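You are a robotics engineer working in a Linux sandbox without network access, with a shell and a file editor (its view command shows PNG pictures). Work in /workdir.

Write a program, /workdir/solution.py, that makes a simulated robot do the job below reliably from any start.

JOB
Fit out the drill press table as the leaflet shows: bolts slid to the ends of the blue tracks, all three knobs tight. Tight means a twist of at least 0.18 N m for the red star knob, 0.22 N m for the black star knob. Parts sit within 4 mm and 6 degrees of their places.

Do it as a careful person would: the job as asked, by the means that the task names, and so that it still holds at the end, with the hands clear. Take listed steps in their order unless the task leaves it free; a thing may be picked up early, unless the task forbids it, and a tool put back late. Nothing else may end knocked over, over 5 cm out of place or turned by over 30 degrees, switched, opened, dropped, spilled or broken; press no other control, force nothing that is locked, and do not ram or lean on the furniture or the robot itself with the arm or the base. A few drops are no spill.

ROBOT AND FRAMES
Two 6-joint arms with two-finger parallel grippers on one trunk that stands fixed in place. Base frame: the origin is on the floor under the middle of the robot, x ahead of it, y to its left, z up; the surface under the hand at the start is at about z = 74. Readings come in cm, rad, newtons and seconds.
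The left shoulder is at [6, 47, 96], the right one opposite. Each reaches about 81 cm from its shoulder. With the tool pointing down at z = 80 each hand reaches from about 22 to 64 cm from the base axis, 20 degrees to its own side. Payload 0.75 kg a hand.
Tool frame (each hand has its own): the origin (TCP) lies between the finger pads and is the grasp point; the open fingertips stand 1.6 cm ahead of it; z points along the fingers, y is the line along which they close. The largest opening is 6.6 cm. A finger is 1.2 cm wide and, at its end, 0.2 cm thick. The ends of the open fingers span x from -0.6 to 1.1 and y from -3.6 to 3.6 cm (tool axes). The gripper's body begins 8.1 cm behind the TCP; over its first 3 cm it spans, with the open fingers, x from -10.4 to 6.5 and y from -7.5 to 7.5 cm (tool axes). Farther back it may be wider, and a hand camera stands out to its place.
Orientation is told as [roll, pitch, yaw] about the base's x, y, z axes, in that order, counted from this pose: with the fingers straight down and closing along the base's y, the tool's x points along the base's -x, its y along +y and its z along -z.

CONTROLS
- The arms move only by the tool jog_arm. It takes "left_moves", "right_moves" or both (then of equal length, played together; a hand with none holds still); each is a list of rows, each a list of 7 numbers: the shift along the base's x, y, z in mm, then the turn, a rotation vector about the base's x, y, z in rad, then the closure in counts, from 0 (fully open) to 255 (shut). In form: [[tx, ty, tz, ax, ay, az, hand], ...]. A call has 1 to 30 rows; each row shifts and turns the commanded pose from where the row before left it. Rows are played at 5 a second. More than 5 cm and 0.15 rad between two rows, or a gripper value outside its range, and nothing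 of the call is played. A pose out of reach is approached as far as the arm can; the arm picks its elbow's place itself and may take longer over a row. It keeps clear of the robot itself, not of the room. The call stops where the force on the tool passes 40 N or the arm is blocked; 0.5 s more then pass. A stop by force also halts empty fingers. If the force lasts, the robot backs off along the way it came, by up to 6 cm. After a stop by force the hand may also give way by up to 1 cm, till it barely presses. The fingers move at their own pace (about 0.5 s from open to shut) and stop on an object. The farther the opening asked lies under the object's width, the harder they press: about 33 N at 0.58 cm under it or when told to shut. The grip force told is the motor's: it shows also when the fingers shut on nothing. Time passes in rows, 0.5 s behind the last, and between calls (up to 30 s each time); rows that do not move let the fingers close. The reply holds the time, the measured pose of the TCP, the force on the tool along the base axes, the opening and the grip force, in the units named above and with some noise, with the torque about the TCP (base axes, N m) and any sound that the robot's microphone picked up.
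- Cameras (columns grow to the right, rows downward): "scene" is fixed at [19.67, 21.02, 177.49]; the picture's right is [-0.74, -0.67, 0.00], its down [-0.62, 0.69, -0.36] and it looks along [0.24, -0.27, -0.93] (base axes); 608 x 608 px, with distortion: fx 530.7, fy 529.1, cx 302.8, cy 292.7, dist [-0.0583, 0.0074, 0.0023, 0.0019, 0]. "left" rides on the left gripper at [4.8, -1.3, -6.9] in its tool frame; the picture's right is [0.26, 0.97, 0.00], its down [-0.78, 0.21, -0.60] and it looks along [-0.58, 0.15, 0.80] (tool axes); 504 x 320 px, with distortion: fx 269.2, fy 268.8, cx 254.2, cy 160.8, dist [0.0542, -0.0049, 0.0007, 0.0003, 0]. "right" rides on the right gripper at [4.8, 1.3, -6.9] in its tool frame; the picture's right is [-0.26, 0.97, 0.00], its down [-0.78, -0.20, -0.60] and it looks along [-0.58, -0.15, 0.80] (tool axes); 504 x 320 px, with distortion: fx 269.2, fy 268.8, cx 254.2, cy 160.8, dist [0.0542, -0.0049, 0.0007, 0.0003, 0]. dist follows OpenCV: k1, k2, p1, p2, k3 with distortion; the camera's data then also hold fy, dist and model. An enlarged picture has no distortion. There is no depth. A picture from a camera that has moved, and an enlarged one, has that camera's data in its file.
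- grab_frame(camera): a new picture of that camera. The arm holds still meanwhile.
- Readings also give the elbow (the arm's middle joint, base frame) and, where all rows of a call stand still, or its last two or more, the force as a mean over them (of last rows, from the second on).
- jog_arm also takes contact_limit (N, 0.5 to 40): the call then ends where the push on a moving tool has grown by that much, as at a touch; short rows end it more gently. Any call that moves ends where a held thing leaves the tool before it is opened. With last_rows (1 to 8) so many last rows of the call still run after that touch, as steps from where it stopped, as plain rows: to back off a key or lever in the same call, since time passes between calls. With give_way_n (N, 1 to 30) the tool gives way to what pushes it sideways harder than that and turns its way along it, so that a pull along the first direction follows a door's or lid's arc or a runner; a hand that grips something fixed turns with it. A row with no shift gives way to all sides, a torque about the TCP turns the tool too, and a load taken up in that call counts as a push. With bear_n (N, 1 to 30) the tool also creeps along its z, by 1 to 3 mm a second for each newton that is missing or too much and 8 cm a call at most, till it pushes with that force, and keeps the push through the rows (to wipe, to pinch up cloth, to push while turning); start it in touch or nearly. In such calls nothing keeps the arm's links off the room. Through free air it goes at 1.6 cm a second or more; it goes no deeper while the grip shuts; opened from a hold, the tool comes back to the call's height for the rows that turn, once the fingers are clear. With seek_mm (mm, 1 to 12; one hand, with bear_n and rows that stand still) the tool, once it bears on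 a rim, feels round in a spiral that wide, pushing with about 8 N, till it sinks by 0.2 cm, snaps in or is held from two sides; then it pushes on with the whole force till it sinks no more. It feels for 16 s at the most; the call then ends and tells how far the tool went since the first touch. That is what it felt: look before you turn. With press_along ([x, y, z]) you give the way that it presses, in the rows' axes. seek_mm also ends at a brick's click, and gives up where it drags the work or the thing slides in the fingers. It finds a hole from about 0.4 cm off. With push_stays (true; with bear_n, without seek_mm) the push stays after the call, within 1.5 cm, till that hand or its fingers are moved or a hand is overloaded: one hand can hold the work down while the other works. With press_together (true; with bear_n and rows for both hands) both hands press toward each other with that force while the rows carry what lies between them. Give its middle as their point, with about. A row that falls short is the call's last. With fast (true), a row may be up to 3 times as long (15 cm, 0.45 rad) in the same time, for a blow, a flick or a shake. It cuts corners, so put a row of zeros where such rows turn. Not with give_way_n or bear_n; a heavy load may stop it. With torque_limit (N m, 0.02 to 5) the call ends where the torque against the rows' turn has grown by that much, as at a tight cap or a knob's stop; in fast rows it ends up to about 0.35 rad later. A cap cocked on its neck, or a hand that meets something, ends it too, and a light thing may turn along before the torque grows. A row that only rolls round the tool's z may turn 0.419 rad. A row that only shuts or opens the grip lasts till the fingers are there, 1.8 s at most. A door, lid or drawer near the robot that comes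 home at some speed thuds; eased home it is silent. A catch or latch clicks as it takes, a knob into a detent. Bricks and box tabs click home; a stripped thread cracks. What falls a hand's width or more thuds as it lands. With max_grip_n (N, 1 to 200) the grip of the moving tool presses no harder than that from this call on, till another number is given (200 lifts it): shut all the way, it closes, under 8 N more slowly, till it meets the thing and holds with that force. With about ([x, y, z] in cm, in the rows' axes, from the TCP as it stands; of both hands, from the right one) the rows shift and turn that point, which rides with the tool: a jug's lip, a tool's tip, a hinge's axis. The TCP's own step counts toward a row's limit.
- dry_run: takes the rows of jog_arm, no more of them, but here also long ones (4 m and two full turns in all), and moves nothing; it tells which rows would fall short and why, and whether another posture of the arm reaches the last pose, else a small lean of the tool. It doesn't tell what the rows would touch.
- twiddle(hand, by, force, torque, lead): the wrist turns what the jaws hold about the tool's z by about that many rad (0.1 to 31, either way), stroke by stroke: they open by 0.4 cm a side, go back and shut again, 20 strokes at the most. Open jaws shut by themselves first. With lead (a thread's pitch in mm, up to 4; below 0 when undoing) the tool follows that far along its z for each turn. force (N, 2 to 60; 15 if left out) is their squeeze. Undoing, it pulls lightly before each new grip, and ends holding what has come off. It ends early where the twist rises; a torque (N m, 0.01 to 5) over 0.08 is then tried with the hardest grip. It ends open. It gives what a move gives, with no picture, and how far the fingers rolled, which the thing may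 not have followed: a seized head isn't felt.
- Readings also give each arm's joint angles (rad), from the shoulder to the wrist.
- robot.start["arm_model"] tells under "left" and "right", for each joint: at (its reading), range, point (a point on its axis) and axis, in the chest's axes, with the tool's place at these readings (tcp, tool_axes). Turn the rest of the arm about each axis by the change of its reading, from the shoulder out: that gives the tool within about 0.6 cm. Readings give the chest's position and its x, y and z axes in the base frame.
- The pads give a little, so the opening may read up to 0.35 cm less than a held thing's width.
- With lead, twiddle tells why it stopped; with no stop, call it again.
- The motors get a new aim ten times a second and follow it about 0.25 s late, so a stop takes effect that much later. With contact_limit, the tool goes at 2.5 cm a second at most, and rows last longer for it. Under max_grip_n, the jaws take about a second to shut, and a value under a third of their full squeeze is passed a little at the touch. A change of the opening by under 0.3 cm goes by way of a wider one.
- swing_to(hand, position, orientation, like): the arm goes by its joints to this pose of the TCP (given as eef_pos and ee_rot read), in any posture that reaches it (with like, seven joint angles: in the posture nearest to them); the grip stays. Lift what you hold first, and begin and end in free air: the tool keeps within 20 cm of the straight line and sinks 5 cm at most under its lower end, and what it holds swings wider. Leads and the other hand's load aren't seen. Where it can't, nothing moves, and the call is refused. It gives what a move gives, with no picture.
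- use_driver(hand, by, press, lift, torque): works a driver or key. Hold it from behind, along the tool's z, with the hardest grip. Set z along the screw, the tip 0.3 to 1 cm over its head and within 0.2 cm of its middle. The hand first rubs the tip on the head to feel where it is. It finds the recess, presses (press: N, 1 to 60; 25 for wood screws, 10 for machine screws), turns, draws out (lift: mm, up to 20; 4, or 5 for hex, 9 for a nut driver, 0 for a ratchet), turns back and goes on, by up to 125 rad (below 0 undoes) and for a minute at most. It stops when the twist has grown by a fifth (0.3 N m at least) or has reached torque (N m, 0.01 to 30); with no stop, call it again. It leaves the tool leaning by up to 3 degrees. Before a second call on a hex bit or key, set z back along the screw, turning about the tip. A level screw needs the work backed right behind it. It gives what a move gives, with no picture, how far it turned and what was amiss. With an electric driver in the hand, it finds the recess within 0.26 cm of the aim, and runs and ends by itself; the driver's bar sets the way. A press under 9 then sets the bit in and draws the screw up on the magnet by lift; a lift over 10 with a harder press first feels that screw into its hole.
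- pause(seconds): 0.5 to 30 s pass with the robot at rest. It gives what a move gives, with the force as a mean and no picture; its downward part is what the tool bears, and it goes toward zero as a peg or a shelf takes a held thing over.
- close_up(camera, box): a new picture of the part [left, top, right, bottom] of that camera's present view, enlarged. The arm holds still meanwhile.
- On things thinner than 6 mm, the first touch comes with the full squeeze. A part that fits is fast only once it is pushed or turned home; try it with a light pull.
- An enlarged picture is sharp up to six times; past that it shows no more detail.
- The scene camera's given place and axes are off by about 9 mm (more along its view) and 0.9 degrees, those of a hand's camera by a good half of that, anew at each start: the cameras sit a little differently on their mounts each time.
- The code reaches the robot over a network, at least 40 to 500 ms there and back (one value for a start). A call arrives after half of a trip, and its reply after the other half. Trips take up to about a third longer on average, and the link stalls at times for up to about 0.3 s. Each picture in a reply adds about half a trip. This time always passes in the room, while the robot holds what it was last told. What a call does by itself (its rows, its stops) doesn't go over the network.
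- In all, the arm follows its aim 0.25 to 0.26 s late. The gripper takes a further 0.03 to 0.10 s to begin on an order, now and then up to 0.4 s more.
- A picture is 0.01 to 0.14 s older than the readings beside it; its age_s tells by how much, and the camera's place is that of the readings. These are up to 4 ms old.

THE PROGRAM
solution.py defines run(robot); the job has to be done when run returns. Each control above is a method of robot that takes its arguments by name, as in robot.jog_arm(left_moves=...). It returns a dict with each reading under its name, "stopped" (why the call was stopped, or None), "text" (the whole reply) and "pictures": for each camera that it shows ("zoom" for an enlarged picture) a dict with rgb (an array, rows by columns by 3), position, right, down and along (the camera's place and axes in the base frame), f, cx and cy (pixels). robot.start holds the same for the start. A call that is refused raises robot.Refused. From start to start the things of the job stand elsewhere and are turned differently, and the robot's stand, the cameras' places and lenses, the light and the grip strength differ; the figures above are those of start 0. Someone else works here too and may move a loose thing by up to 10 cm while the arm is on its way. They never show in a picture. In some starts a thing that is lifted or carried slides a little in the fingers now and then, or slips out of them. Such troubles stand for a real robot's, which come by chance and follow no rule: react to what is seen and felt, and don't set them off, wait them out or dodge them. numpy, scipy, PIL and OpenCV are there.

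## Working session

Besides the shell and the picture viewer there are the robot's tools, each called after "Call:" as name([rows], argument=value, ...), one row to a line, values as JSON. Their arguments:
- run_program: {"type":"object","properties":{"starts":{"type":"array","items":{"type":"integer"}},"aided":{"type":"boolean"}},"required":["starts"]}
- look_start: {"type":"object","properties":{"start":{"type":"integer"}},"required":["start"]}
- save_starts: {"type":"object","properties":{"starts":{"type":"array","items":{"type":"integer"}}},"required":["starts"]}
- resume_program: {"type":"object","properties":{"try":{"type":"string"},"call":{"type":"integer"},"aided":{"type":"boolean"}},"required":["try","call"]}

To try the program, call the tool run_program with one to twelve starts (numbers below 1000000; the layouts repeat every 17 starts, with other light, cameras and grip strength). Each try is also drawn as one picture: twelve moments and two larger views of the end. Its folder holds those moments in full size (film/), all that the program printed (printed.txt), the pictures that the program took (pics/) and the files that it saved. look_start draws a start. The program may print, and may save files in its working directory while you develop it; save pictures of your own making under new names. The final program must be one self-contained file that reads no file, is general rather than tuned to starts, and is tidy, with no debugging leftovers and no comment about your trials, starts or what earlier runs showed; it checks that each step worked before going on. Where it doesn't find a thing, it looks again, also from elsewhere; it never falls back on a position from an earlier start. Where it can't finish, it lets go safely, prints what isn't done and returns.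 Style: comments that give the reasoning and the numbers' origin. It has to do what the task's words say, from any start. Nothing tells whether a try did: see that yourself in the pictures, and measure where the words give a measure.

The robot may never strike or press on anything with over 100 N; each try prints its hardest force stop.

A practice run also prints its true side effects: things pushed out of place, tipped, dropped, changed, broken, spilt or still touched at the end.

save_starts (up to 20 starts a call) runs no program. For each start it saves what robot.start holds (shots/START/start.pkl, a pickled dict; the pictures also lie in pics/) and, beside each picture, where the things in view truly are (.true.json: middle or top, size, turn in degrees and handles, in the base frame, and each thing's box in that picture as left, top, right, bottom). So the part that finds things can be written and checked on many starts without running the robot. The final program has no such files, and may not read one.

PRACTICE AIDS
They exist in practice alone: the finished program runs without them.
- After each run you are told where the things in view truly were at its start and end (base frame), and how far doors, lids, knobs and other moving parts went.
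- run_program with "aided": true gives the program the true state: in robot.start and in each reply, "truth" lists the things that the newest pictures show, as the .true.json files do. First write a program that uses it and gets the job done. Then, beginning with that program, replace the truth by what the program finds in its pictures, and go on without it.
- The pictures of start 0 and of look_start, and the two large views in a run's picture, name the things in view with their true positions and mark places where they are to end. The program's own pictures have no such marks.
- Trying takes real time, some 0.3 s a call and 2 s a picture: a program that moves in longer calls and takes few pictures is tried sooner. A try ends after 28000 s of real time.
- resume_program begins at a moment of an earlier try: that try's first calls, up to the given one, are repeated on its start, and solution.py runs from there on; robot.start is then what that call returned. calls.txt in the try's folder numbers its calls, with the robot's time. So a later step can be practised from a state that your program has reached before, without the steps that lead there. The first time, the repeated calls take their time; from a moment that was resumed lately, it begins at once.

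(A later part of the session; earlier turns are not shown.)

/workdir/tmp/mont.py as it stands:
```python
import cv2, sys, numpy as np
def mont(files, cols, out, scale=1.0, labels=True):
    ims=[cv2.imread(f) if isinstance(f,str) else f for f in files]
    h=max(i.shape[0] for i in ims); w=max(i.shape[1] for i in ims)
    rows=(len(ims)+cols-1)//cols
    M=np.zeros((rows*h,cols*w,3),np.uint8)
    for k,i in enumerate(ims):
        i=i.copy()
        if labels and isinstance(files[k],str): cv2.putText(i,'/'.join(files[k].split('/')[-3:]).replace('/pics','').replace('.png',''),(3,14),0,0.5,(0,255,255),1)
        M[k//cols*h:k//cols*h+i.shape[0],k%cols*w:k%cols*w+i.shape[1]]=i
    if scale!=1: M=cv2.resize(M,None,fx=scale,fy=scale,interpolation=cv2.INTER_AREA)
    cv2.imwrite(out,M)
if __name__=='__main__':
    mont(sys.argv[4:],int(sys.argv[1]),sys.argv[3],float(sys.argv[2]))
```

```bash
cd /workdir; cat src/j_plan.py src/k_job.py
```

```text
# ---------------------------------------------------------------- planning

FOOTPRINT = rectangle(-14, 14, -9.5, 9.5)
# Before each track's mouth, a bolt and the fingers on it need a lane.
LANES = [rectangle(x - 2.5, x + 2.5, TRACK_MOUTH - 4.5, TRACK_MOUTH) for x in (-TRACK_X, TRACK_X)]


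def outside(points, box):
    """The level distance of points from a rectangle that lies along their axes."""
    return norm(np.maximum(0, np.maximum(box[0] - points[..., :2], points[..., :2] - box[2])))


class Planner(Handler):
    """Decides where the table goes, and where parts are set down on their way."""

    STRIDE = 1.5  # cm between the table's possible places

    def bench_room(self, points):
        """How far points lie inside the bench's edge."""
        return inset(points, apply(self.camera.pose(), self.outline))

    def seating(self, part, tables, margin=0.3):
        """The strain at a part's seat, for each pose of the table: by arm, pose, turn and grip."""
        seat = part.entrance or part.seat
        local = seat.on_table() @ shift(z=seat.entry)
        cost = self.holding(part, (tables @ local)[:, None] @ part.turns, seat.upright, margin)
        if part.entrance:  # a bolt goes 5 cm in with this grip, and better all the way
            inside, home = (self.holding(part, (tables @ X)[:, None] @ part.turns, False, margin)
                            for X in (local @ shift(y=5), part.seat.on_table()))
            other = home.min((0, 2, 3), keepdims=True) + 1.0
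            cost = np.maximum(np.maximum(cost, inside), np.minimum(home, other))
        return cost

    def effort(self, part, tables, margin=0.3):
        """The strain of fitting a part, for each pose of the table: at once, and by a detour."""
        seating = self.seating(part, tables, margin).min(2)
        picking = self.holding(part, part.pose())
        return ((seating + picking[:, None]).min((0, 2)),
                seating.min((0, 2)) + min(picking.min(), 9) + part.detour)

    def spots(self, part, reserved):
        """Poses at which a part can be set down, on the bench or on the table's front strip."""
        table, radius = self.table.pose(), part.shape.radius
        local = grid(np.arange(-70, 70, 2.0), np.arange(-70.8, 70, 2.0)).reshape(-1, 3)
        on_table = outside(local, FOOTPRINT) == 0
        local[on_table, 2] = TABLE_TOP
        places = apply(table, local)
        near = (self.bench_room(places) > 2) & (places[:, 0] < 60) & (abs(places[:, 1]) < 55)
        foot = part.shape.top[::len(part.shape.top) // 40] * (1, 1, 0)
        points, found = np.r_[self.obstacles(part), reserved], []
        trees = [cKDTree(points[points[:, 2] > BENCH + z, :2]) for z in (0, TABLE_TOP + 0.2)]
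        for yaw in np.arange(0, 6.2, np.pi / 6):
            feet = local[:, None] + apply(level(0, 0, 0, yaw), foot)
            strip = outside(feet, rectangle(-8.3, 8.3, -9.0, -4.6)).max(1) == 0
            for tree, fit in zip(trees, (near & ~on_table, strip)):
                room = apply(table, feet[fit])
                free = ((tree.query(room[..., :2])[0].min(1) > 3.5 - 0.1 * radius)
                        & (on_table[fit] | (self.bench_room(room).min(1) > 2)))
                found += list(spread_over(table @ level(0, 0, 0, yaw),
                                          places[fit][free] - table[:3, 3]))
        return np.array(found).reshape(-1, 4, 4)

    def detours(self, part, way):
        """Spots clear of the table's way, and the strain of going by each to the part's seat."""
        ground = np.concatenate([grid(*(np.linspace(*box[[0, 2], i], 15) for i in (0, 1)))
                                 for box in (FOOTPRINT, *LANES)]).reshape(-1, 3)
        table = self.table.pose()
        spots = self.spots(part, (apply(table, ground + UP) + way[:, None]).reshape(-1, 3))
        if way.any():  # on the table, it would be where the hand has to pull
            spots = spots[spots[:, 2, 3] < BENCH + 1]
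        seating = self.seating(part, spread_over(table, way[-1:])).min(2)
        holding = self.holding(part, spots, margin=1.0)
        onward = np.minimum((holding + seating).min((0, 2)), holding.min((0, 2)) + 6)
        far = norm(spots[:, :2, 3] - part.pose()[:2, 3])
        return spots, holding + (onward + 0.005 * far)[:, None]

    def route(self):
        """The best way to slide the table, as level shifts, and the parts that lie in that way."""
        T, stride = self.table.pose(), self.STRIDE
        cells = grid(np.arange(-19, 8), np.arange(-26, 27))
        shifts, here = stride * cells, (19, 26)
        moved = norm(shifts) > 0

        def distance(thing, boxes):
            points = apply(inv(T), apply(thing.pose(), thing.shape.top))
            points = points[thing.shape.top[:, 2] < 6]
            return np.array([np.min([outside(points - s @ T[:3, :3], box) for box in boxes])
                             for s in shifts.reshape(-1, 3)]).reshape(moved.shape)

        # What a place costs. One that is still to be reached needs 1 cm more of room.
        corners = apply(T, np.c_[FOOTPRINT, np.zeros(4)])
        over = np.maximum(0, -self.bench_room(corners + shifts[:, :, None]).min(-1))
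        cost = np.where(over < 4.5 - moved, 0.4 * over, np.inf) + 0.7 * moved
        things = [t for t in self.things if t.known and t.parent is None and t is not self.table]
        prices = np.array([t.detour if isinstance(t, Part) else 1e3 for t in things])
        room = np.array([distance(t, [FOOTPRINT]) for t in things])
        wanted = np.minimum(np.where(prices < 1e3, 3.0, 2.0), room[:, here[0], here[1]] - 0.3)
        touched = room < wanted[:, None, None]
        blocking = np.array([distance(t, LANES) <= 0.7 * moved for t in things])
        cost[(touched | blocking)[prices == 1e3].any(0)] = np.inf
        possible = np.isfinite(cost)
        for part in self.parts:
            for fresh, margin in ((possible & moved, 1.2), (possible & ~moved, 0.4)):
                cost[fresh] += np.minimum(*self.effort(part, spread_over(T, shifts[fresh]), margin))
            possible = np.isfinite(cost)

        # What the way there costs: straight, or with one corner.
        pulling = self.holding(self.table, spread_over(T, shifts.reshape(-1, 3)))
        gripped = np.isfinite(pulling.min((0, 2))).reshape(moved.shape)
        best, result = 1e3, None
        for i, j in np.argwhere(possible):
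            end = shifts[i, j]
            for via in (end / 2, *(axis * (end @ axis) for axis in (*np.eye(3)[:2], *T.T[:2, :3]))):
                length = norm(via) + norm(end - via)
                way = np.r_[np.linspace(0 * via, via, int(norm(via)) + 2),
                            np.linspace(via, end, int(norm(end - via)) + 2)[1:]]
                at = tuple(np.clip(np.rint(way[:, :2] / stride).astype(int) + here, 0,
                                   np.array(moved.shape) - 1).T)
                hit = touched[:, at[0], at[1]].any(1) | blocking[:, i, j]
                total = cost[i, j] + prices @ hit + 0.03 * length
                if total < best and (not length or gripped[at].all() and over[at].max() < 4.5):
                    best, result = total, (way, [t for t, h in zip(things, hit) if h])
        if result is None:
            raise Failed("there is no place for the table where the hands reach all its seats")
        return result


# ---------------------------------------------------------------- the job

WRIST = 2.62  # strokes of five sixths of a turn, within the last joint's range of 3.05
TIGHT = 0.4  # N m as read: the task's 0.22, the wrist's friction of up to 0.1, and some to spare


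class Job(Planner):
    """The leaflet's steps."""

    def __init__(self, robot):
        super().__init__(robot)
        add, around = self.add, range(0, 360, 15)
        # The table is gripped by the strip between its pocket and its front edge.
        strip = POCKET_Y - POCKET_WIDTH / 2 - TRACK_MOUTH
        self.table = add(Part, "table", TABLE, strip, (0, TRACK_MOUTH + strip / 2, 2.0), 1.55,
                         (0, 180))
        self.board = add(Thing, "hardware board", BOARD)
        self.fence = add(Part, "fence", FENCE, 4.0, (0, 0, 2.6), 1.6, (0, 180), detour=2.0)
        self.insert = add(Part, "insert", INSERT, 5.6, (0, 0, 1.1), 0.55, (0, 90, 180, 270))
        self.block = add(Part, "stop block", STOP_BLOCK, 3.6, (0, 0, 3.35), 2.5, (90, 270))
        # A knob is held in two opposite hollows, on the axis that the wrist turns about.
        self.knobs = [add(Part, name, shape, width, (0, 0, 1.55), 0.75, range(0, 360, 60), side=0)
                      for name, shape, width in [("black knob", BLACK_KNOB, 3.55)] * 2
                      + [("red knob", RED_KNOB, 2.65)]]
        self.bolts = [add(Part, "bolt", BOLT, 0.79, (0, 0, 4.6), 3.6, around, opening=2.8,
                          detour=3.0) for _ in range(2)]
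        # A washer overhangs its rib on two sides; there the fingers get past it.
        self.washers = [add(Part, "washer", WASHER, 2.4, (0, 0, WASHER_TOP / 2), -0.42,
                            (60, 90, 120, 240, 270, 300), side=0.5, opening=3.8, detour=3.0)
                        for _ in range(2)]
        self.leaflet = add(Thing, "leaflet", LEAFLET)
        self.parts = [*self.bolts, self.insert, self.fence, *self.washers, *self.knobs[:2],
                      self.block, self.knobs[2]]
        self.undone, self.missing = list(self.parts), []
        for parts, places, z in ((self.bolts, BOLT_PLACES, BOLT_SEAT),
                                 (self.washers, WASHER_PLACES, RIB_TOP)):
            for part, x in zip(parts, places):
                part.put(shift(x, 0, z), part.resting(0.1) * (1, 1, 1, 1, 1, 0.5), self.board)

    def assign_seats(self):
        """Of two like parts, the one that lies farther left goes to the track farther left."""
        def leftward(parts):
            return sorted(parts, key=lambda part: part.pose()[1, 3])

        table, fence = self.table, self.fence
        tracks = np.array([-TRACK_X, TRACK_X]) * (1 if table.pose()[1, 0] > 0 else -1)
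        fence_top = TABLE_TOP + FENCE_TOP - CHANNEL_FLOOR  # above a bolt's foot
        free = BOLT_LENGTH - fence_top  # of a bolt, above the fence
        for x, bolt, washer, knob in zip(tracks, leftward(self.bolts), leftward(self.washers),
                                         leftward(self.knobs[:2])):
            bolt.seat = Seat(table, shift(x, FENCE_Y, CHANNEL_FLOOR))
            bolt.entrance = Seat(table, shift(x, TRACK_MOUTH - HEAD_LENGTH / 2 - 0.3,
                                              (CHANNEL_FLOOR + CHANNEL_ROOF - HEAD_HEIGHT) / 2))
            washer.seat = Seat(bolt, shift(z=fence_top), free)
            knob.seat = Seat(bolt, shift(z=fence_top + WASHER_TOP), free - WASHER_TOP, upright=True)
        depth = TABLE_TOP - POCKET_FLOOR
        self.insert.seat = Seat(table, shift(0, POCKET_Y, POCKET_FLOOR), depth, depth)
        fence.seat = Seat(table, shift(0, FENCE_Y, TABLE_TOP), FENCE_TOP + free)
        # The block's legs meet the fence first, and its bore the stud 0.6 cm later.
        self.block.seat = Seat(fence, shift(STUD_X, 0, FENCE_TOP - BLOCK_ROOF), BLOCK_ROOF,
                               BLOCK_ROOF, trial=1.15)
        block_top = FENCE_TOP + BLOCK_TOP - BLOCK_ROOF
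        self.knobs[2].seat = Seat(fence, shift(STUD_X, 0, block_top), STUD_TOP - block_top,
                                  upright=True)

    # ---- getting ready

    def survey(self):
        """Find everything. Seeing the same things from the hands calibrates the arms."""
        for arm in self.arms:
            self.park(arm)
        for arm in self.arms:
            if not any(self.calibrate(arm) for _ in range(3)):
                raise Failed(f"the {arm.side} camera does not show its fingers")
        self.find([self.leaflet], needed=False)
        self.find([self.table, self.board, self.fence, self.insert, self.block, *self.knobs])
        for arm in self.arms:
            own = min((self.fence, self.board),
                      key=lambda thing: norm(thing.pose()[:3, 3] - arm.chain.shoulder))
            for thing in (self.table, own):
                self.hover(arm, thing)
                picture = arm.picture()
                self.spot(picture, thing)
                for other in self.things:
                    if other.known and not other.parent and other not in (thing, self.leaflet):
                        self.fit(picture, other, 0.65)
        self.assign_seats()

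    def place_table(self):
        """Slide the table to where the hands reach its seats, after clearing the way."""
        for _ in range(8):
            way, blocking = self.route()
            if not blocking and not way.any():
                return
            for part in blocking:
                self.set_aside(part, *self.detours(part, way))
            if not blocking:
                self.pull(way)
        raise Failed("the table does not get to its place")

    def pull(self, way):
        table = self.table
        places = spread_over(table.pose(), way)
        worst = np.maximum.accumulate(self.holding(table, places), 1)
        arm, last = self.fetch(table, places, worst - 0.3 * np.arange(len(way))[:, None])
        if norm(step_of(inv(places[0]) @ table.pose())[:3]) < 1.5:
            poses = spread_over(arm.pose(), way[:last + 1])
            if arm.follow([arm.joints_for(T) for T in poses], 1.5):
                lag = (poses[-1] - arm.pose())[:3, 3]  # the table's drag holds the hand back
                arm.follow(arm.line(arm.drawn_in(shift(*lag[:2]) @ poses[-1])), 1.5, onward=True)
        T = table.pose()
        self.let_go(arm, Seat(None, level(*T[:2, 3], BENCH, yaw_of(T))), table.resting(0.7))
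        self.hover(arm, table)
        self.spot(arm.picture(), table)

    def set_aside(self, part, spots, costs):
        """Set a part down on the best of these spots."""
        table = self.table.pose()
        arm, k = self.fetch(part, shift(z=0.6) @ spots, costs)
        seat = (Seat(self.table, inv(table) @ spots[k]) if spots[k, 2, 3] > BENCH + 1
                else Seat(None, spots[k]))
        self.lower(arm, seat)
        self.let_go(arm, seat, part.resting(0.25))
        self.inspect(arm, part)

    def bring(self, part):
        """Get a part into a hand that can take it to its seat, if need be by a detour."""
        seat = part.entrance or part.seat
        for detours_made in range(3):
            targets = seat.pose(z=seat.entry + 0.5) @ part.turns
            seating = self.seating(part, self.table.pose()[None])[:, 0]
            direct = self.choose(part, targets, seating)[3] - part.detour - 2 * detours_made
            if direct < 0:
                break
            spots, costs = self.detours(part, np.zeros((1, 3)))
            if direct <= self.choose(part, shift(z=0.6) @ spots, costs)[3]:
                break
            self.set_aside(part, spots, costs)
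        return self.fetch(part, targets, seating)[0]

    # ---- the steps

    def feed(self, bolt):
        """Bring a bolt's head into the mouth of its track, and slide it on.

        The head has only 1 mm of play up and down. But its nose fits 3.5 mm deep
        between the lips. So it comes down through them at a slant, which leaves
        3 mm of play, lands on the channel's floor, and goes on from that height.
        """
        arm, seat = self.bring(bolt), bolt.entrance
        facing = self.aim(arm, seat, 0)

        def goal(forward, up):
            return seat.pose(0, forward, up) @ facing @ inv(bolt.local())

        mouth = seat.pose(y=HEAD_LENGTH / 2 + 1.5)[:3, 3]
        self.travel(arm, arm.drawn_in(goal(next(
            (y for y in (-0.7, 2, 4, 6) if arm.sees(goal(y, 4), mouth)), 9), 4)))
        self.watch(arm, seat)
        slant = 0.6
        back = UP - slant * self.table.pose()[:3, 1]
        for landing in (0.68, 0.68, 0.55, 0.85, 0.68):  # the nose is at the mouth at 0.3
            arm.settle(goal(landing - 1.3 * slant, 1.2), bolt.local()[:3, 3], 0.1, back=back)
            self.watch(arm, seat, 8)
            arm.glide(goal(landing, -0.1), bolt.local()[:3, 3], 0.3, back)
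            arm.follow(arm.line(goal(1.9, -0.2), pitch=0.5), 0.5, onward=True)
            self.watch(arm, seat, 8)
            if seat.miss(bolt)[1] > 1.0 and seat.miss(bolt)[2] < 0.3:  # on the lips it is 0.7 up
                return self.slide(arm, goal(1.9, 0))
            arm.follow(arm.line(arm.drawn_in(goal(-0.5, seat.miss(bolt)[2]))), 1.0)
        raise Failed("the bolt does not go into its track")

    def slide(self, arm, start):
        """Slide the held bolt towards the end of its track, as far as this grip reaches."""
        bolt, along = arm.held, self.table.pose()[:3, 1]
        # Aiming 0.7 cm too far presses it home with 4 N, less than slides the table.
        left = 0.7 - apply(inv(bolt.seat.pose()) @ start, bolt.local()[:3, 3])[1]
        poses = spread_over(start, np.outer(np.linspace(0, left, int(left) + 2), along))
        poses = poses[:max(1, np.cumprod(np.isfinite(arm.chain.strain(poses, -0.4))).sum())]
        arm.follow([arm.joints_for(T) for T in poses], 1.0, onward=True)
        short = min(bolt.seat.miss(bolt)[1], 0)
        self.let_go(arm, Seat(self.table, bolt.seat.local @ shift(y=short)),
                    SEATED * (0.5, 3, 1, 3, 3, 3))
        self.inspect(arm, bolt)

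    def fit_bolt(self, bolt):
        if not bolt.engaged():
            self.feed(bolt)
        for _ in range(3):
            if not bolt.engaged() or bolt.seated():
                return
            way = spread_over(bolt.pose(), np.outer(
                np.linspace(0, -bolt.seat.miss(bolt)[1], 8), self.table.pose()[:3, 1]))
            worst = np.maximum.accumulate(self.holding(bolt, way), 1)
            arm = self.fetch(bolt, way, worst - 0.5 * np.arange(8)[:, None])[0]
            self.slide(arm, shift(z=0.05) @ arm.pose())

    def fit_plain(self, part):
        if part.parent in self.arms or not part.seated():
            arm = self.bring(part)
            self.lower(arm, part.seat)
            self.let_go(arm, part.seat)
            self.inspect(arm, part)

    @staticmethod
    def stroke(arm):
        """Turn the held knob on, to the wrist's end or till it resists. True once it is tight."""
        goal = arm.joints_for(shift(z=-0.1) @ arm.pose())  # it sinks by the thread's pitch
        goal[5] = WRIST
        for _ in range(4):
            if arm.q[5] > WRIST or arm.follow([goal], torque_limit=0.12) and arm.twist() < 0.15:
                break
            # The twist then grows by 1 N m to the radian, and reads up to 0.05 N m off.
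            twists = [0.0, 0.0]
            while (arm.q[5] < WRIST + 0.3 and len(twists) < 40
                   and (len(twists) < 7 or max(twists[-2:]) > 0.12)):
                arm.roll(0.04 if twists[-1] < 0.28 else 0.02)
                twists.append(arm.twist())
                if np.mean(twists[-3:]) > TIGHT:
                    return True
        return False

    def regrip(self, arm):
        """Let the knob stand on its thread, turn the wrist back, and take it again."""
        knob, seat = arm.held, arm.held.seat
        height = np.clip(seat.miss(knob)[2], 0, seat.entry)
        self.release(arm, Seat(seat.host, seat.local @ shift(z=height)),
                     SEATED * (1, 1, 5, 2, 2, 3), OPENING)
        arm.roll(-np.round((arm.q[5] + WRIST) / knob.shape.period) * knob.shape.period)
        picture = arm.picture()
        self.spot(picture, self.table)
        if not self.fit(picture, knob, 0.45, np.outer((0, 1), [0.3, 0.3, 0.3, 0.05, 0.05, 0.2])):
            raise Lost(knob)
        knob.grip = min(np.flatnonzero(~knob.leaning), key=lambda grip: norm(
            arm.miss(knob.pose() @ knob.grips[grip], knob.pad())[3:]))
        # Gripping it a little towards the track's end keeps the bolt there.
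        short = seat.on_table()[1, 3] - (inv(self.table.pose()) @ knob.pose())[1, 3]
        goal = (shift(*np.clip(short, 0, 0.15) * self.table.pose()[:3, 1])
                @ knob.pose() @ knob.grips[knob.grip])
        miss = arm.miss(goal, knob.pad())
        if norm(miss[:2]) > 0.12 or abs(miss[2]) > 0.2 or abs(miss[5]) > 0.15:
            arm.settle(goal, knob.pad(), (0.1, 0.1, 0.2), 3)
        if not self.shut(arm, knob):
            raise Lost(knob)

    def fit_knob(self, knob):
        if knob.engaged():
            here = knob.pose()[None]
            arm = self.fetch(knob, here, self.holding(knob, here, upright=True))[0]
        else:
            arm = self.bring(knob)
            self.lower(arm, knob.seat)
        for _ in range(20):  # twice as many strokes as the thread is long
            if self.stroke(arm):
                break
            self.regrip(arm)
        else:
            raise Failed(f"the {knob.name} does not get tight")
        self.let_go(arm, knob.seat, SEATED * (1, 1, 1, 1, 1, 20))
        self.inspect(arm, knob)

    def fit_part(self, part):
        (self.fit_bolt if part.entrance else
         self.fit_knob if part.seat.upright else self.fit_plain)(part)
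        if not part.seated():
            raise Failed(f"the {part.name} does not sit in its place")
        self.undone.remove(part)

    # ---- when a step fails

    def relocate(self, thing):
        """Find a thing again: where it was thought to be, in its seat, or anywhere."""
        before = thing.pose()
        if not (thing.known and self.recognise(thing)):
            handled = isinstance(thing, Part) and thing.origin and thing.seat
            if handled:
                thing.put(thing.seat.local, thing.resting(0.15), thing.seat.host)
            if not (handled and self.recognise(thing)):
                self.find([thing])
        if norm((thing.pose() - before)[:3, 3]) < 0.7:
            thing.least -= 0.08  # it was there all along, and merely shows badly

    def recover(self, afresh):
        """Get the hands out of the way, and find again whatever is not where it was.

        A part stays in the hand for one more try, unless that is to begin afresh.
        """
        for arm in self.arms:
            part = arm.held
            if part and (part is self.table or part.engaged()):
                host = part.seat and part.seat.host
                self.let_go(arm, Seat(host, inv(host.pose()) @ part.pose() if host
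                                      else part.pose()), part.resting(0.3))
            elif not part:
                arm.grip(OPENING)
        while self.missing:
            self.relocate(self.missing[-1])
            self.missing.pop()
        for arm in self.arms:
            if arm.held and afresh:
                self.set_aside(arm.held, *self.detours(arm.held, np.zeros((1, 3))))

    def attempt(self, step, *details):
        """Do a step, and try again after up to seven failures."""
        for failures in range(8):
            try:
                if failures:
                    self.recover(afresh=failures % 3 == 0)
                return step(*details)
            except Failed as trouble:
                if isinstance(trouble, Lost) and trouble.thing not in self.missing:
                    self.missing.append(trouble.thing)
                if failures == 7:
                    raise
                print(f"Trying again: {trouble}.")

    def do(self):
        self.attempt(self.survey)
        self.attempt(self.place_table)
        for part in self.parts:
            self.attempt(self.fit_part, part)

    def withdraw(self):
        """Set down whatever a hand still holds, and fold both arms."""
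        self.missing = []
        with contextlib.suppress(Failed, self.robot.Refused):
            self.recover(afresh=True)
        for arm in self.arms:
            with contextlib.suppress(Failed, self.robot.Refused):
                self.park(arm)


def run(robot):
    job = Job(robot)
    try:
        job.do()
    except (Failed, robot.Refused) as trouble:
        print(f"Giving up: {trouble}.")
    job.withdraw()
    print("Not done: " + ", ".join(part.name for part in job.undone) if job.undone
          else "All parts are in place and the knobs are tight.")
```

```bash
cd /workdir; cat src/dev.py; cat build.sh; cat tmp/tr.sh tmp/mockall.sh
```

```text
# ================================================================ development only
import ctypes, gzip, os, pickle, sys, threading, time, traceback, types
np.set_printoptions(precision=2, suppress=True, linewidth=200)
LIMIT = 3600; TRUTH = {}
class Dev:
    n = 0; shares = []; seen = []; log = []; truth = {}; pics = 0; t0 = 0; t = 0; k = 0
    def __init__(s, robot):
        s.r = robot; s.start = robot.start; s.Refused = robot.Refused; s.keep('start', {}, robot.start)
    def keep(s, name, kw, r):
        d = {k: v for k, v in r.items() if k not in ('pictures', 'text')}
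        if r.get('stopped') or name not in ('jog_arm', 'grab_frame', 'close_up', 'start', 'swing_to'):
            note('   #%d %s %s' % (Dev.n, name, ' | '.join(l for l in r['text'].split('\n') if not l.startswith(('left_', 'right_', 'chest', 't:')) and 'joints allow' not in l)))
        else:
            for l in r['text'].split('\n'):
                if 'sound' in l or 'heard' in l: note('   #%d %s' % (Dev.n, l))
        Dev.t = r.get('t', Dev.t); Dev.log.append((name, kw, d))
        if r.get('truth'):
            Dev.truth = r['truth']
            for t in r['truth']: TRUTH[t['name'], tuple(t['centre'])] = t
    def __getattr__(s, name):
        def call(**kw):
            if time.time() - Dev.t0 > LIMIT: raise KeyboardInterrupt('watchdog')
            Dev.n += 1; Dev.pics += name in ('grab_frame', 'close_up')
            r = getattr(s.r, name)(**kw); s.keep(name, kw, r); return r
        return call
def note(*a):
    if os.environ.get('MOCK') or os.environ.get('NOSNAP'): print(*a, flush=True)
    else:
        with open('trace.txt', 'a') as f: print(*a, file=f)
def say(*a): note('[%d t%.0f]' % (Dev.n, Dev.t), *a)
def true_of(name):
    return [(t['centre'], t['yaw'], t['tilt']) for t in Dev.truth if name in t['name']]
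def overlay(picture, thing, others, label):
    back = inv(picture.camera.pose())
    scene = [(t.shape, back @ t.pose(), t.pose()[2, :3]) for t in {thing, *others} if t.known]
    e = Edges(picture, thing.shape, back @ thing.pose(), scene)
    if not hasattr(picture, 'vis'):
        picture.vis = np.ascontiguousarray(np.clip(picture.rgb[..., ::-1], 0, 255).astype(np.uint8)); Dev.k += 1; picture.tag = '%04d_%d' % (Dev.n, Dev.k % 10); picture.line = 0
    if len(e.points):
        e.scan(3); off, ok = e.pick(np.zeros(len(e.points)), 1.5)
        for q, o in zip(e.pixels, ok): cv2.circle(picture.vis, tuple(np.rint(q * 16).astype(int).tolist()), 14, (0, 255, 0) if o else (255, 0, 255), -1, cv2.LINE_AA, 4)
    picture.line += 1
    cv2.putText(picture.vis, label, (3, picture.vis.shape[0] + 8 - 13 * picture.line), 0, 0.42, (0, 255, 255), 1)
    cv2.imwrite('o%s.jpg' % picture.tag, picture.vis, [1, 88])
_align = align
def align(picture, thing, others, *a, **k):
    r = _align(picture, thing, others, *a, **k); Dev.shares.append('%s %.2f' % (thing.name[:5], r[0] or -1))
    return r
_fit = Cell.fit
def fit(self, picture, thing, *a, **k):
    Dev.shares = []; r = _fit(self, picture, thing, *a, **k); Dev.seen.append(' '.join(Dev.shares[:1] + [s.split()[-1] for s in Dev.shares[1:]]))
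    if not os.environ.get('MOCK') and any('-1' not in s for s in Dev.shares): overlay(picture, thing, self.scenery(), Dev.seen[-1] + ' %s' % r)
    return r
Cell.fit = fit
_confirm = Cell.confirm
def confirm(self, eye, picture, thing, *a):
    Dev.shares = []; r = _confirm(self, eye, picture, thing, *a); note('   confirm %s %s %s %.2f' % (thing.name, a[0][:2, 3], ' '.join(s.split()[-1] for s in Dev.shares), r[0])); return r
Cell.confirm = confirm
def truth_for(thing):
    key = {'table': 'press table', 'black knob': 'black', 'red knob': 'red star', 'fence': 'cherry fence'}.get(thing.name, thing.name)
    c = apply(thing.pose(), thing.shape.high[2] / 2 * UP); ts = [t for t in Dev.truth if key in t['name']]
    return min(ts, key=lambda t: norm(c - t['centre'])) if ts else None
def versus(job, part):
    """Belief and truth of a part in the table's axes."""
    T = inv(job.table.pose()) @ part.pose(); c = apply(T, part.shape.high[2] / 2 * UP)
    s = '%s bel %s y%.0f t%.1f' % (part.name, c, np.degrees(yaw_of(T)), np.degrees(np.arccos(min(1, T[2, 2]))))
    a, b = truth_for(part), truth_for(job.table)
    if a and b:
        B = level(*b['centre'][:2], BENCH, yaw_of(job.table.pose()) + np.clip(wrap(np.radians(b['yaw']) - yaw_of(job.table.pose())), -1, 1) * (abs(wrap(np.radians(b['yaw']) - yaw_of(job.table.pose()))) > .02))
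        s += ' | true-bel %s y%.0f tilt %s' % (apply(inv(B), a['centre']) - c, np.degrees(wrap(np.radians(a['yaw'] - b['yaw']) - yaw_of(T), part.shape.period)), a['tilt'])
    return s
def named_shapes():
    return {**{k: v for k, v in globals().items() if isinstance(v, Shape)}}
def register():
    m = types.ModuleType('solution'); m.__dict__.update(globals()); sys.modules['solution'] = m
    for v in list(globals().values()):
        if isinstance(v, type) and v.__module__ == __name__: v.__module__ = 'solution'
def snap(job, name, a, k):
    if os.environ.get('MOCK') or os.environ.get('NOSNAP'): return
    names = {id(v): n for n, v in named_shapes().items()}
    class P(pickle.Pickler):
        def persistent_id(s, o):
            if isinstance(o, Shape): return ('shape', names.get(id(o)))
            if isinstance(o, Dev): return ('robot',)
            if isinstance(o, dict) and 'stopped' in o: return ('reply', pickle.dumps({k: v for k, v in o.items() if k not in ('pictures', 'arm_model')}))
            if isinstance(o, np.ndarray) and o.ndim == 3 and o.size > 300000: return ('rgb', getattr(o, 'shape'))
    with gzip.open('s%04d_%s.pkl' % (Dev.n, name), 'wb', 1) as f: P(f).dump((job, name, a, k, Dev.n, Dev.pics))
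def unsnap(path, robot):
    class U(pickle.Unpickler):
        def persistent_load(s, p):
            return named_shapes().get(p[1]) if p[0] == 'shape' else robot if p[0] == 'robot' else pickle.loads(p[1]) if p[0] == 'reply' else None
        def find_class(s, module, name):
            return globals()[name] if module == 'solution' else super().find_class(module, name)
    job, name, a, k, Dev.n, Dev.pics = U(gzip.open(path)).load()
    for arm in job.arms: arm.note(arm.reply) if 0 else refresh(arm)
    return job, name, a, k
def refresh(arm):
    if not hasattr(arm, 'jaws'): arm.jaws = arm.fingers[0]; arm.jaws.name = 'fingers'; arm.jaws.put(np.eye(4), np.zeros(6), arm)
    arm.jaws.shape = jaws_shape(round(arm.gap, 2))
def trace(cls, name, after=None, before=None):
    f = getattr(cls, name)
    def g(self, *a, **k):
        if not any(isinstance(x, Picture) for x in a): snap(self, name, a, k)
        if before: say(name, before(self, *a, **k))
        r = f(self, *a, **k)
        if after: say(name, after(self, r, *a, **k), '<%s>' % ', '.join(Dev.seen[-5:])); Dev.seen = []
        return r
    setattr(cls, name, g)
def errs(j):
    out = []
    for t in j.things:
        if not t.known or t.parent: continue
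        key = {'table': 'press table', 'black knob': 'black', 'red knob': 'red star', 'fence': 'cherry fence'}.get(t.name, t.name)
        ts = [x for x in TRUTH.values() if key in x['name']]; P = t.pose()
        if ts and t.name != 'leaflet':
            x = min(ts, key=lambda x: norm(P[:2, 3] - x['centre'][:2])); out.append('%s %.1f/%.0f' % (t.name[:3], norm(P[:2, 3] - x['centre'][:2]), np.degrees(wrap(yaw_of(P) - np.radians(x['yaw']), t.shape.period))))
    return ' '.join(out) + ' leaf %s' % j.leaflet.known + ' off ' + ' '.join(str(np.rint(j.belief.x[a.offsets] * 1e3).astype(int)) for a in j.arms)
trace(Job, 'calibrate', lambda j, r, arm: '%s %s' % (r, j.belief.x[arm.camera.own][:3])); trace(Job, 'recognise', lambda j, r, t: '%s %s' % (t.name, r))
trace(Job, 'recover', before=lambda j, afresh: '%s missing %s' % (afresh, [t.name for t in j.missing])); trace(Job, 'relocate', lambda j, r, t: versus(j, t))
for _n in ('fit_bolt', 'fit_plain', 'fit_knob', 'place_table'): trace(Job, _n)
trace(Job, 'survey', lambda j, r: errs(j))
trace(Job, 'route', lambda j, r: '%s %s' % (r[0][-1], [t.name for t in r[1]]))
trace(Job, 'grasp', lambda j, r, arm, part: '%s %s %s gap %.2f lean %.0f miss %s' % (arm.side, part.name, r, arm.gap, np.degrees(np.arccos(-arm.pose()[2, 2])), arm.miss(part.pose() @ part.grips[part.grip], part.pad())[:3]))
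trace(Job, 'watch', lambda j, r, arm, seat, *a: 'miss %s %s hand %s F %s %s' % (seat.miss(arm.held)[:3], np.degrees(seat.miss(arm.held)[3:]).round(), apply(arm.held.local(), arm.held.middle) - arm.held.pad(), np.round(arm.reply[arm.side + '_force']), versus(j, arm.held).split('|')[-1]))
trace(Job, 'inspect', lambda j, r, arm, part: '%s %s %s' % (part.seated(), part.seat.miss(part)[:3], versus(j, part)))
trace(Job, 'set_aside', lambda j, r, part, *a: versus(j, part))
trace(Job, 'pull', lambda j, r, way: errs(j))
trace(Job, 'regrip', lambda j, r, arm: '%s off %s %s' % (arm.held.seat.miss(arm.held)[:3], apply(arm.held.local(), arm.held.middle) - arm.held.pad(), versus(j, arm.held).split('|')[-1]))
_roll = Arm.roll
def roll(arm, by, *a):
    r = _roll(arm, by, *a)
    if by > 0: say('  tighten q6 %.3f tw %.2f gap %.2f' % (arm.q[5], arm.twist(), arm.gap))
    return r
Arm.roll = roll
_print = print
def print(*a, **k):
    _print(*a, **k)
    if str(a[0]).startswith(('Trying', 'Giving')) and not os.environ.get('MOCK'): say('!!', *a, '<%s>' % ', '.join(Dev.seen[-5:]))
def guarded(main):
    def run(robot):
        register(); Dev.t0 = time.time(); me = threading.get_ident(); done = threading.Event()
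        def dog():
            last = -1
            while not done.wait(120):
                if Dev.n == last or time.time() - Dev.t0 > LIMIT + 60:
                    print('WATCHDOG', flush=True)
                    ctypes.pythonapi.PyThreadState_SetAsyncExc(ctypes.c_ulong(me), ctypes.py_object(KeyboardInterrupt))
                    if not done.wait(60): os._exit(3)
                last = Dev.n
        threading.Thread(target=dog, daemon=True).start()
        try: main(Dev(robot))
        except BaseException as e:
            m = '%r at %s' % (e, ' '.join('%s:%d' % (f.name, f.lineno) for f in traceback.extract_tb(e.__traceback__) if f.name != 'g')); print(m); say(m)
        finally:
            done.set(); print('end; pictures', Dev.pics, 'cpu %.0f real %.0f' % (time.process_time(), time.time() - Dev.t0)); pickle.dump(Dev.log, open('log.pkl', 'wb'))
    return run
def resumed(robot):
    import base64, io
    job, name, a, k = unsnap(io.BytesIO(base64.b64decode(SNAP)), robot)
    for arm in job.arms: arm.robot = robot; arm.reply = robot.start
    return job, name, a, k
#!/bin/bash
# ./build.sh            final program
# ./build.sh dev [main] development build (log, overlays, watchdog), optionally with another run()
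cd /workdir
cat src/[a-z]_*.py > solution.py
if [ "$1" = dev ]; then cat src/dev.py $2 >> solution.py; echo 'run = guarded(run)' >> solution.py; fi
cat src/[a-z]_*.py > tmp/lib.py
python3 -m py_compile solution.py
#!/bin/bash
# tr.sh run from to : compact trace
grep -v "confirm" /workdir/runs/$1/trace.txt | awk -v a=$2 -v b=$3 '{n=$1; gsub(/[\[#]/,"",n); if (n+0>=a && n+0<=b) print}' | sed 's/  */ /g; s/\[ /[/g; s/true-bel //; s/ \]/]/g' | cut -c1-${4:-200}
cd /workdir/tmp/w; L=${@:-$(seq 0 16)}
echo $L | tr ' ' '\n' | OMP_NUM_THREADS=1 xargs -P2 -I{} sh -c 'timeout 250 python3 ../mockrun.py {} > m{}.txt 2>&1'
for n in $L; do echo "$n: aside: $(grep '] set_aside' m$n.txt | awk '{print $5}' | tr '\n' ' ') pulls $(grep -c ' pull ' m$n.txt) leans $(grep '] grasp' m$n.txt | sed 's/.*grasp \(.\)[a-z]* \(..\).*lean \([0-9]*\).*/\1\2\3/' | tr '\n' ' ') $(grep 'Giving\|Error' m$n.txt | tail -1) $(tail -1 m$n.txt | cut -d' ' -f1,2)"; done
```

```bash
cd /workdir; tmp/tr.sh 016_start28 0 700 190 | grep -v tighten | head -120
```

```text
[10 t24] calibrate True [0. -0.16 -0.25] <finge 1.00, finge 1.00>
[15 t31] calibrate True [-0.28 -0.07 -0.03] <finge 1.00, finge 1.00>
[58 t146] survey tab 0.5/-0 har 0.6/0 fen 0.6/0 ins 0.6/0 sto 0.7/0 bla 0.5/0 bla 0.6/-0 red 0.5/0 leaf True off [5 -1 -6 2 -32 -34] [-8 17 -27 -1 19 -6] <inser -1.00, stop -1.00, black 0.91
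[58 t146] route [-7.5 -13.5 0.] [] <>
[71 t186] grasp left table True gap 5.42 lean 10 miss [0. 0. -0.01] <table 0.86, table 0.79>
 #76 jog_arm stops so far: 1, the hardest at 40 N | stopped in row 3 (left hand): the force on the tool passed its limit at 40 N (the readings are from after the stop); the commanded pose is
[81 t205] pull tab 0.5/-0 har 0.6/0 fen 0.6/0 ins 0.5/0 sto 0.7/0 bla 0.6/0 bla 0.6/-0 red 0.5/0 leaf True off [5 -1 -4 2 -36 -32] [-8 18 -27 -1 19 -7] <table 0.89>
[81 t205] route [0. -3. 0.] [] <>
[94 t245] grasp right table True gap 5.45 lean 0 miss [-0. -0. 0.01] <table 0.88, table 0.90>
[104 t261] pull tab 0.6/0 har 0.6/0 fen 0.6/0 ins 0.5/0 sto 0.7/0 bla 0.6/0 bla 0.6/-0 red 0.5/0 leaf True off [6 -1 -5 2 -35 -32] [-9 15 -25 1 19 -8] <table 0.84>
[104 t261] route [0. 0. 0.] [] <>
[114 t292] grasp right bolt True gap 0.58 lean 25 miss [0.05 -0.03 0.14] <hardw 0.83, bolt 0.94, hardw 0.84, bolt 0.96>
[118 t301] watch miss [-0.12 9.07 3.94] [0. 0. 0.] hand [-0.09 -0.02 -0.1] F [3. 2. 6.] [0.01 0.02 -0.02] y1 tilt 0 <bolt 0.79, table 0.99>
[121 t311] watch miss [0.05 -0.28 1.28] [-1. 0. 2.] hand [-0.1 -0.02 -0.1] F [22. 23. -4.] [0.07 0.01 -0.06] y-2 tilt 0 <bolt 0.87, table 0.65 0.65>
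[124 t318] watch miss [-0.05 1.9 -0.1] [-0. 0. 0.] hand [-0.07 -0.01 -0.13] F [20. 21. -5.] [0.06 0.06 0.03] y-1 tilt 0 <bolt 0.90, table 0.77>
[131 t334] inspect True [0.01 -0.03 0.01] bolt bel [-9.5 6.2 4.29] y178 t0.2 | [-0.07 -0.03 0.01] y1 tilt 0 <table 0.85, bolt 0.98>
[141 t361] grasp right bolt True gap 0.64 lean 0 miss [-0. 0. -0.04] <hardw 0.90, bolt 0.59 0.67, hardw 0.97, bolt 0.80>
[145 t370] watch miss [0.27 2.16 3.97] [0. -1. 2.] hand [0.06 -0.01 -0.01] F [1. 3. 6.] [0. -0.02 -0.04] y-1 tilt 0 <bolt 0.74 0.84 0.83, table 0.86>
[148 t380] watch miss [0.1 0.13 1.18] [-0. -0. -0.] hand [0.1 0.01 -0.07] F [9. 18. -4.] [-0. -0.05 -0.06] y-1 tilt 1 <bolt 0.74 0.77 0.76, table 0.79>
[151 t388] watch miss [-0.19 1.31 -0.78] [-6. 5. 0.] hand [0.03 0.06 0.77] F [9. 18. -4.] [0.15 0.25 0.73] y-1 tilt 1 <bolt 0.75 0.83 0.93, table 0.71 0.70>
[158 t408] !! Trying again: the table is not where it was. <table 0.03 0.05>
[158 t408] recover False missing ['table']
[166 t428] recognise table False <table 0.03 0.05, table 0.04 0.11, table 0.05 0.13>
[169 t440] relocate table bel [-0. 0. 1.2] y0 t0.0 | [0. -0. -0.] y0 tilt 0 <>
[178 t464] grasp left insert True gap 5.49 lean 0 miss [-0.03 -0.01 0.] <inser 1.00, inser 0.99>
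[182 t473] watch miss [0.03 0.03 4.14] [0. 0. -0.] hand [0.02 0.01 -0.04] F [3. -3. 6.] [0.31 0.09 0.06] y0 tilt 0 <inser 0.97>
[185 t480] watch miss [0.01 -0.08 0.63] [-0. -0. 0.] hand [0.02 0. -0.03] F [4. -6. 4.] [0.29 0.05 0.07] y-0 tilt 0 <inser 0.99>
[187 t483] watch miss [-0.04 -0.05 -0.08] [0. 0. -0.] hand [0.02 0. -0.03] F [3. -4. 5.] [0.31 0.11 0.08] y0 tilt 0 <inser 0.99>
[193 t492] inspect False [-3.94 -19.64 -1.] insert bel [-3.94 -20.84 0.7] y90 t0.0 | [0.23 0.01 0.] y0 tilt 0 <inser 0.99>
[193 t492] set_aside insert bel [-3.94 -20.84 0.7] y90 t0.0 | [0.23 0.01 0.] y0 tilt 0 <>
[208 t534] grasp right insert True gap 5.50 lean 0 miss [0.05 0.04 0.31] <inser 0.99, inser 0.99>
[212 t541] watch miss [0.2 0.03 5.28] [0. 0. -0.] hand [-0.06 -0.02 -0.28] F [2. 3. 5.] [0.04 -0.01 0.12] y0 tilt 0 <inser 0.98, table 0.82>
[215 t548] watch miss [0. -0.05 2.1] [0. 0. 0.] hand [-0.06 -0.02 -0.28] F [2. 3. 5.] [0.09 0.05 0.1] y-0 tilt 0 <inser 0.94, table 0.90>
[217 t552] watch miss [-0.04 0.05 1.14] [0. 0. -0.] hand [-0.05 -0.02 -0.29] F [4. 3. 6.] [0.13 -0.05 0.16] y0 tilt 0 <inser 0.94, table 0.95>
[223 t562] inspect True [0.01 0. 0.01] insert bel [0.01 -1.2 1.71] y90 t0.3 | [0.09 0. -0.01] y-0 tilt 0 <table 0.87, inser 0.97>
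[234 t594] grasp left fence True gap 3.93 lean 0 miss [0.03 0.01 0.01] <fence 0.81, fence 0.98>
[238 t602] watch miss [0.09 -0.14 3.79] [0. 0. 0.] hand [-0.05 0.01 -0.05] F [4. -5. 4.] [0.09 -0.15 0.01] y-0 tilt 0 <fence 0.98>
[241 t609] watch miss [0.07 -0. 0.73] [0. -0. -0.] hand [-0.05 0. -0.05] F [4. -6. 3.] [0.16 -0.13 -0.04] y0 tilt 0 <fence 1.00>
[243 t613] watch miss [0.11 0.16 0.02] [-0. -0. -0.] hand [-0.05 0. -0.05] F [5. -7. 7.] [0.12 -0.09 -0.02] y0 tilt 0 <fence 1.00>
[249 t625] inspect False [-8.01 -26.65 -2.4] fence bel [-8.01 -20.41 2.8] y30 t0.0 | [0.16 -0.07 -0.] y-0 tilt 0 <fence 0.87>
[249 t625] set_aside fence bel [-8.01 -20.41 2.8] y30 t0.0 | [0.16 -0.07 -0.] y-0 tilt 0 <>
[263 t663] grasp right fence True gap 3.96 lean 10 miss [0. 0.01 0.02] <fence 0.87, fence 0.78>
[267 t670] watch miss [0.03 0.09 8.18] [0. -1. -0.] hand [-0.03 -0.02 -0.] F [18. 10. -4.] [0.1 -0.02 0.02] y0 tilt 1 <fence 0.75 0.75 0.75, table 0.89>
[270 t680] watch miss [0.15 -0.1 5.3] [-0. 0. -0.] hand [-0.03 -0.02 -0.] F [4. 2. 3.] [0.04 -0.05 0.] y0 tilt 0 <fence 0.83, table 0.79>
[272 t685] watch miss [0.07 0.03 3.99] [0. -0. -0.] hand [-0.03 -0.02 -0.] F [1. -2. 2.] [-0.02 -0.03 -0.09] y0 tilt 0 <fence 0.83, table 0.75>
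[274 t689] watch miss [-0.15 0.02 -0.04] [0. 0. -0.] hand [-0.03 -0.02 -0.] F [1. 2. 5.] [0.06 -0.05 0.04] y0 tilt 0 <fence 0.89, table 0.94>
[280 t701] inspect True [-0.1 -0. 0.01] fence bel [-0.09 6.23 5.21] y-0 t0.1 | [-0.02 -0.03 -0.01] y0 tilt 0 <table 0.87, fence 0.79>
[284 t708] !! Trying again: the washer is not where it was. <hardw 0.08 0.61, washe -1.00 -1.00>
[284 t708] recover False missing ['washer']
[294 t730] recognise washer False <washe -1.00 -1.00, hardw 0.62 0.61, washe 0.06 0.08, hardw 0.64 0.63, washe 0.09 0.07>
[298 t741] relocate washer bel [11.8 25.81 0.07] y121 t0.2 | [-0.39 -1.51 2.23] y1 tilt 0 <>
[302 t751] grasp right washer False gap 3.75 lean 0 miss [1.62 3.02 -6.62] <washe 0.13 0.68>
[307 t760] grasp right washer False gap 3.75 lean 0 miss [-0.23 1.51 -6.95] <washe 0.42 0.42>
[315 t777] !! Trying again: the washer is not where it was. <washe 0.50 0.39, washe 0.17 0.19>
[315 t777] recover False missing ['washer']
[324 t797] recognise washer False <washe 0.50 0.39, washe 0.17 0.19, washe 0.11 0.46, washe 0.06 0.43>
[328 t806] relocate washer bel [10.72 27.1 0.1] y151 t0.2 | [-0.32 -1.53 2.2] y5 tilt 0 <>
[332 t815] !! Trying again: the washer is not where it was. <washe 0.35 0.41>
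[332 t815] recover True missing ['washer']
[341 t837] recognise washer False <washe 0.35 0.41, washe 0.09 0.45, washe 0.45 0.42>
[345 t845] relocate washer bel [10.72 27.07 0.11] y102 t0.2 | [-0.31 -1.51 2.19] y-6 tilt 0 <>
[349 t855] !! Trying again: the washer is not where it was. <washe 0.11 0.55>
[349 t855] recover False missing ['washer']
[358 t874] recognise washer False <washe 0.11 0.55, washe 0.04 0.46, washe 0.41 0.42>
[362 t883] relocate washer bel [10.71 27.05 0.11] y135 t0.2 | [-0.3 -1.49 2.19] y6 tilt 0 <>
[366 t892] !! Trying again: the washer is not where it was. <washe 0.06 0.45>
[366 t892] recover False missing ['washer']
[375 t912] recognise washer False <washe 0.06 0.45, washe 0.07 0.34, washe 0.41 0.43>
[379 t920] relocate washer bel [10.71 27.03 0.12] y-173 t0.2 | [-0.29 -1.47 2.18] y-1 tilt 0 <>
[383 t930] grasp right washer False gap 3.83 lean 0 miss [1.91 0.4 -6.89] <washe 0.02 0.55>
[394 t956] grasp right washer False gap 3.79 lean 1 miss [-0.27 -0. -1.02] <washe 0.60 0.39, washe 0.19 0.22>
[399 t964] !! Trying again: the washer is not where it was. <washe 0.11 0.51>
[399 t964] recover True missing ['washer']
[408 t984] recognise washer False <washe 0.11 0.51, washe 0.09 0.50, washe 0.10 0.44>
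[412 t992] relocate washer bel [9.79 27.61 0.15] y137 t0.2 | [-0.24 -1.39 2.15] y5 tilt 0 <>
[416 t1002] !! Trying again: the washer is not where it was. <washe 0.06 0.39>
[416 t1002] recover False missing ['washer']
[425 t1022] recognise washer False <washe 0.06 0.39, washe 0.08 0.48, washe 0.42 0.42>
[429 t1030] relocate washer bel [9.8 27.58 0.16] y150 t0.3 | [-0.24 -1.37 2.14] y7 tilt 0 <>
 #438 jog_arm stops so far: 2, the hardest at 45 N | stopped in row 9 (right hand): the force on the tool passed its limit at 45 N (the readings are from after the stop); the commanded pose 
[438 t1054] grasp right washer False gap 3.85 lean 2 miss [-0.89 -0.11 -1.86] <washe 0.29 0.38, washe 0.19 0.22>
[449 t1079] grasp right washer False gap 3.59 lean 2 miss [-0.84 -0.01 -1.59] <washe 0.54 0.50, washe 0.19 0.21>
[454 t1086] !! Giving up: the washer is not where it was. <washe 0.02 0.50>
[454 t1086] recover True missing []
```

```bash
cd /workdir; ls runs/016_start28 | head -5; ls runs/016_start28/o01[45]*; python3 tmp/mont.py 3 1 tmp/m.png runs/016_start28/o0145* runs/016_start28/o0148* runs/016_start28/o0151* runs/016_start28/o015[6-8]* runs/016_start28/o028[34]*; sed -n '148,158p' runs/016_start28/calls.txt | cut -c1-200; grep '#76' runs/016_start28/trace.txt
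```

```text
calls.txt
film
film.png
log.pkl
o0007_1.jpg
runs/016_start28/o0145_3.jpg
runs/016_start28/o0148_4.jpg
runs/016_start28/o0151_5.jpg
runs/016_start28/o0158_6.jpg
148 380.1 s close_up
149 386.4 s jog_arm
150 388.1 s jog_arm
151 388.5 s close_up
152 399.1 s jog_arm
153 400.3 s jog_arm
154 403.0 s jog_arm
155 404.8 s jog_arm
156 406.7 s jog_arm
157 408.2 s jog_arm
158 408.6 s close_up
   #76 jog_arm stops so far: 1, the hardest at 40 N | stopped in row 3 (left hand): the force on the tool passed its limit at 40 N (the readings are from after the stop); the commanded pose is now the measured one
```

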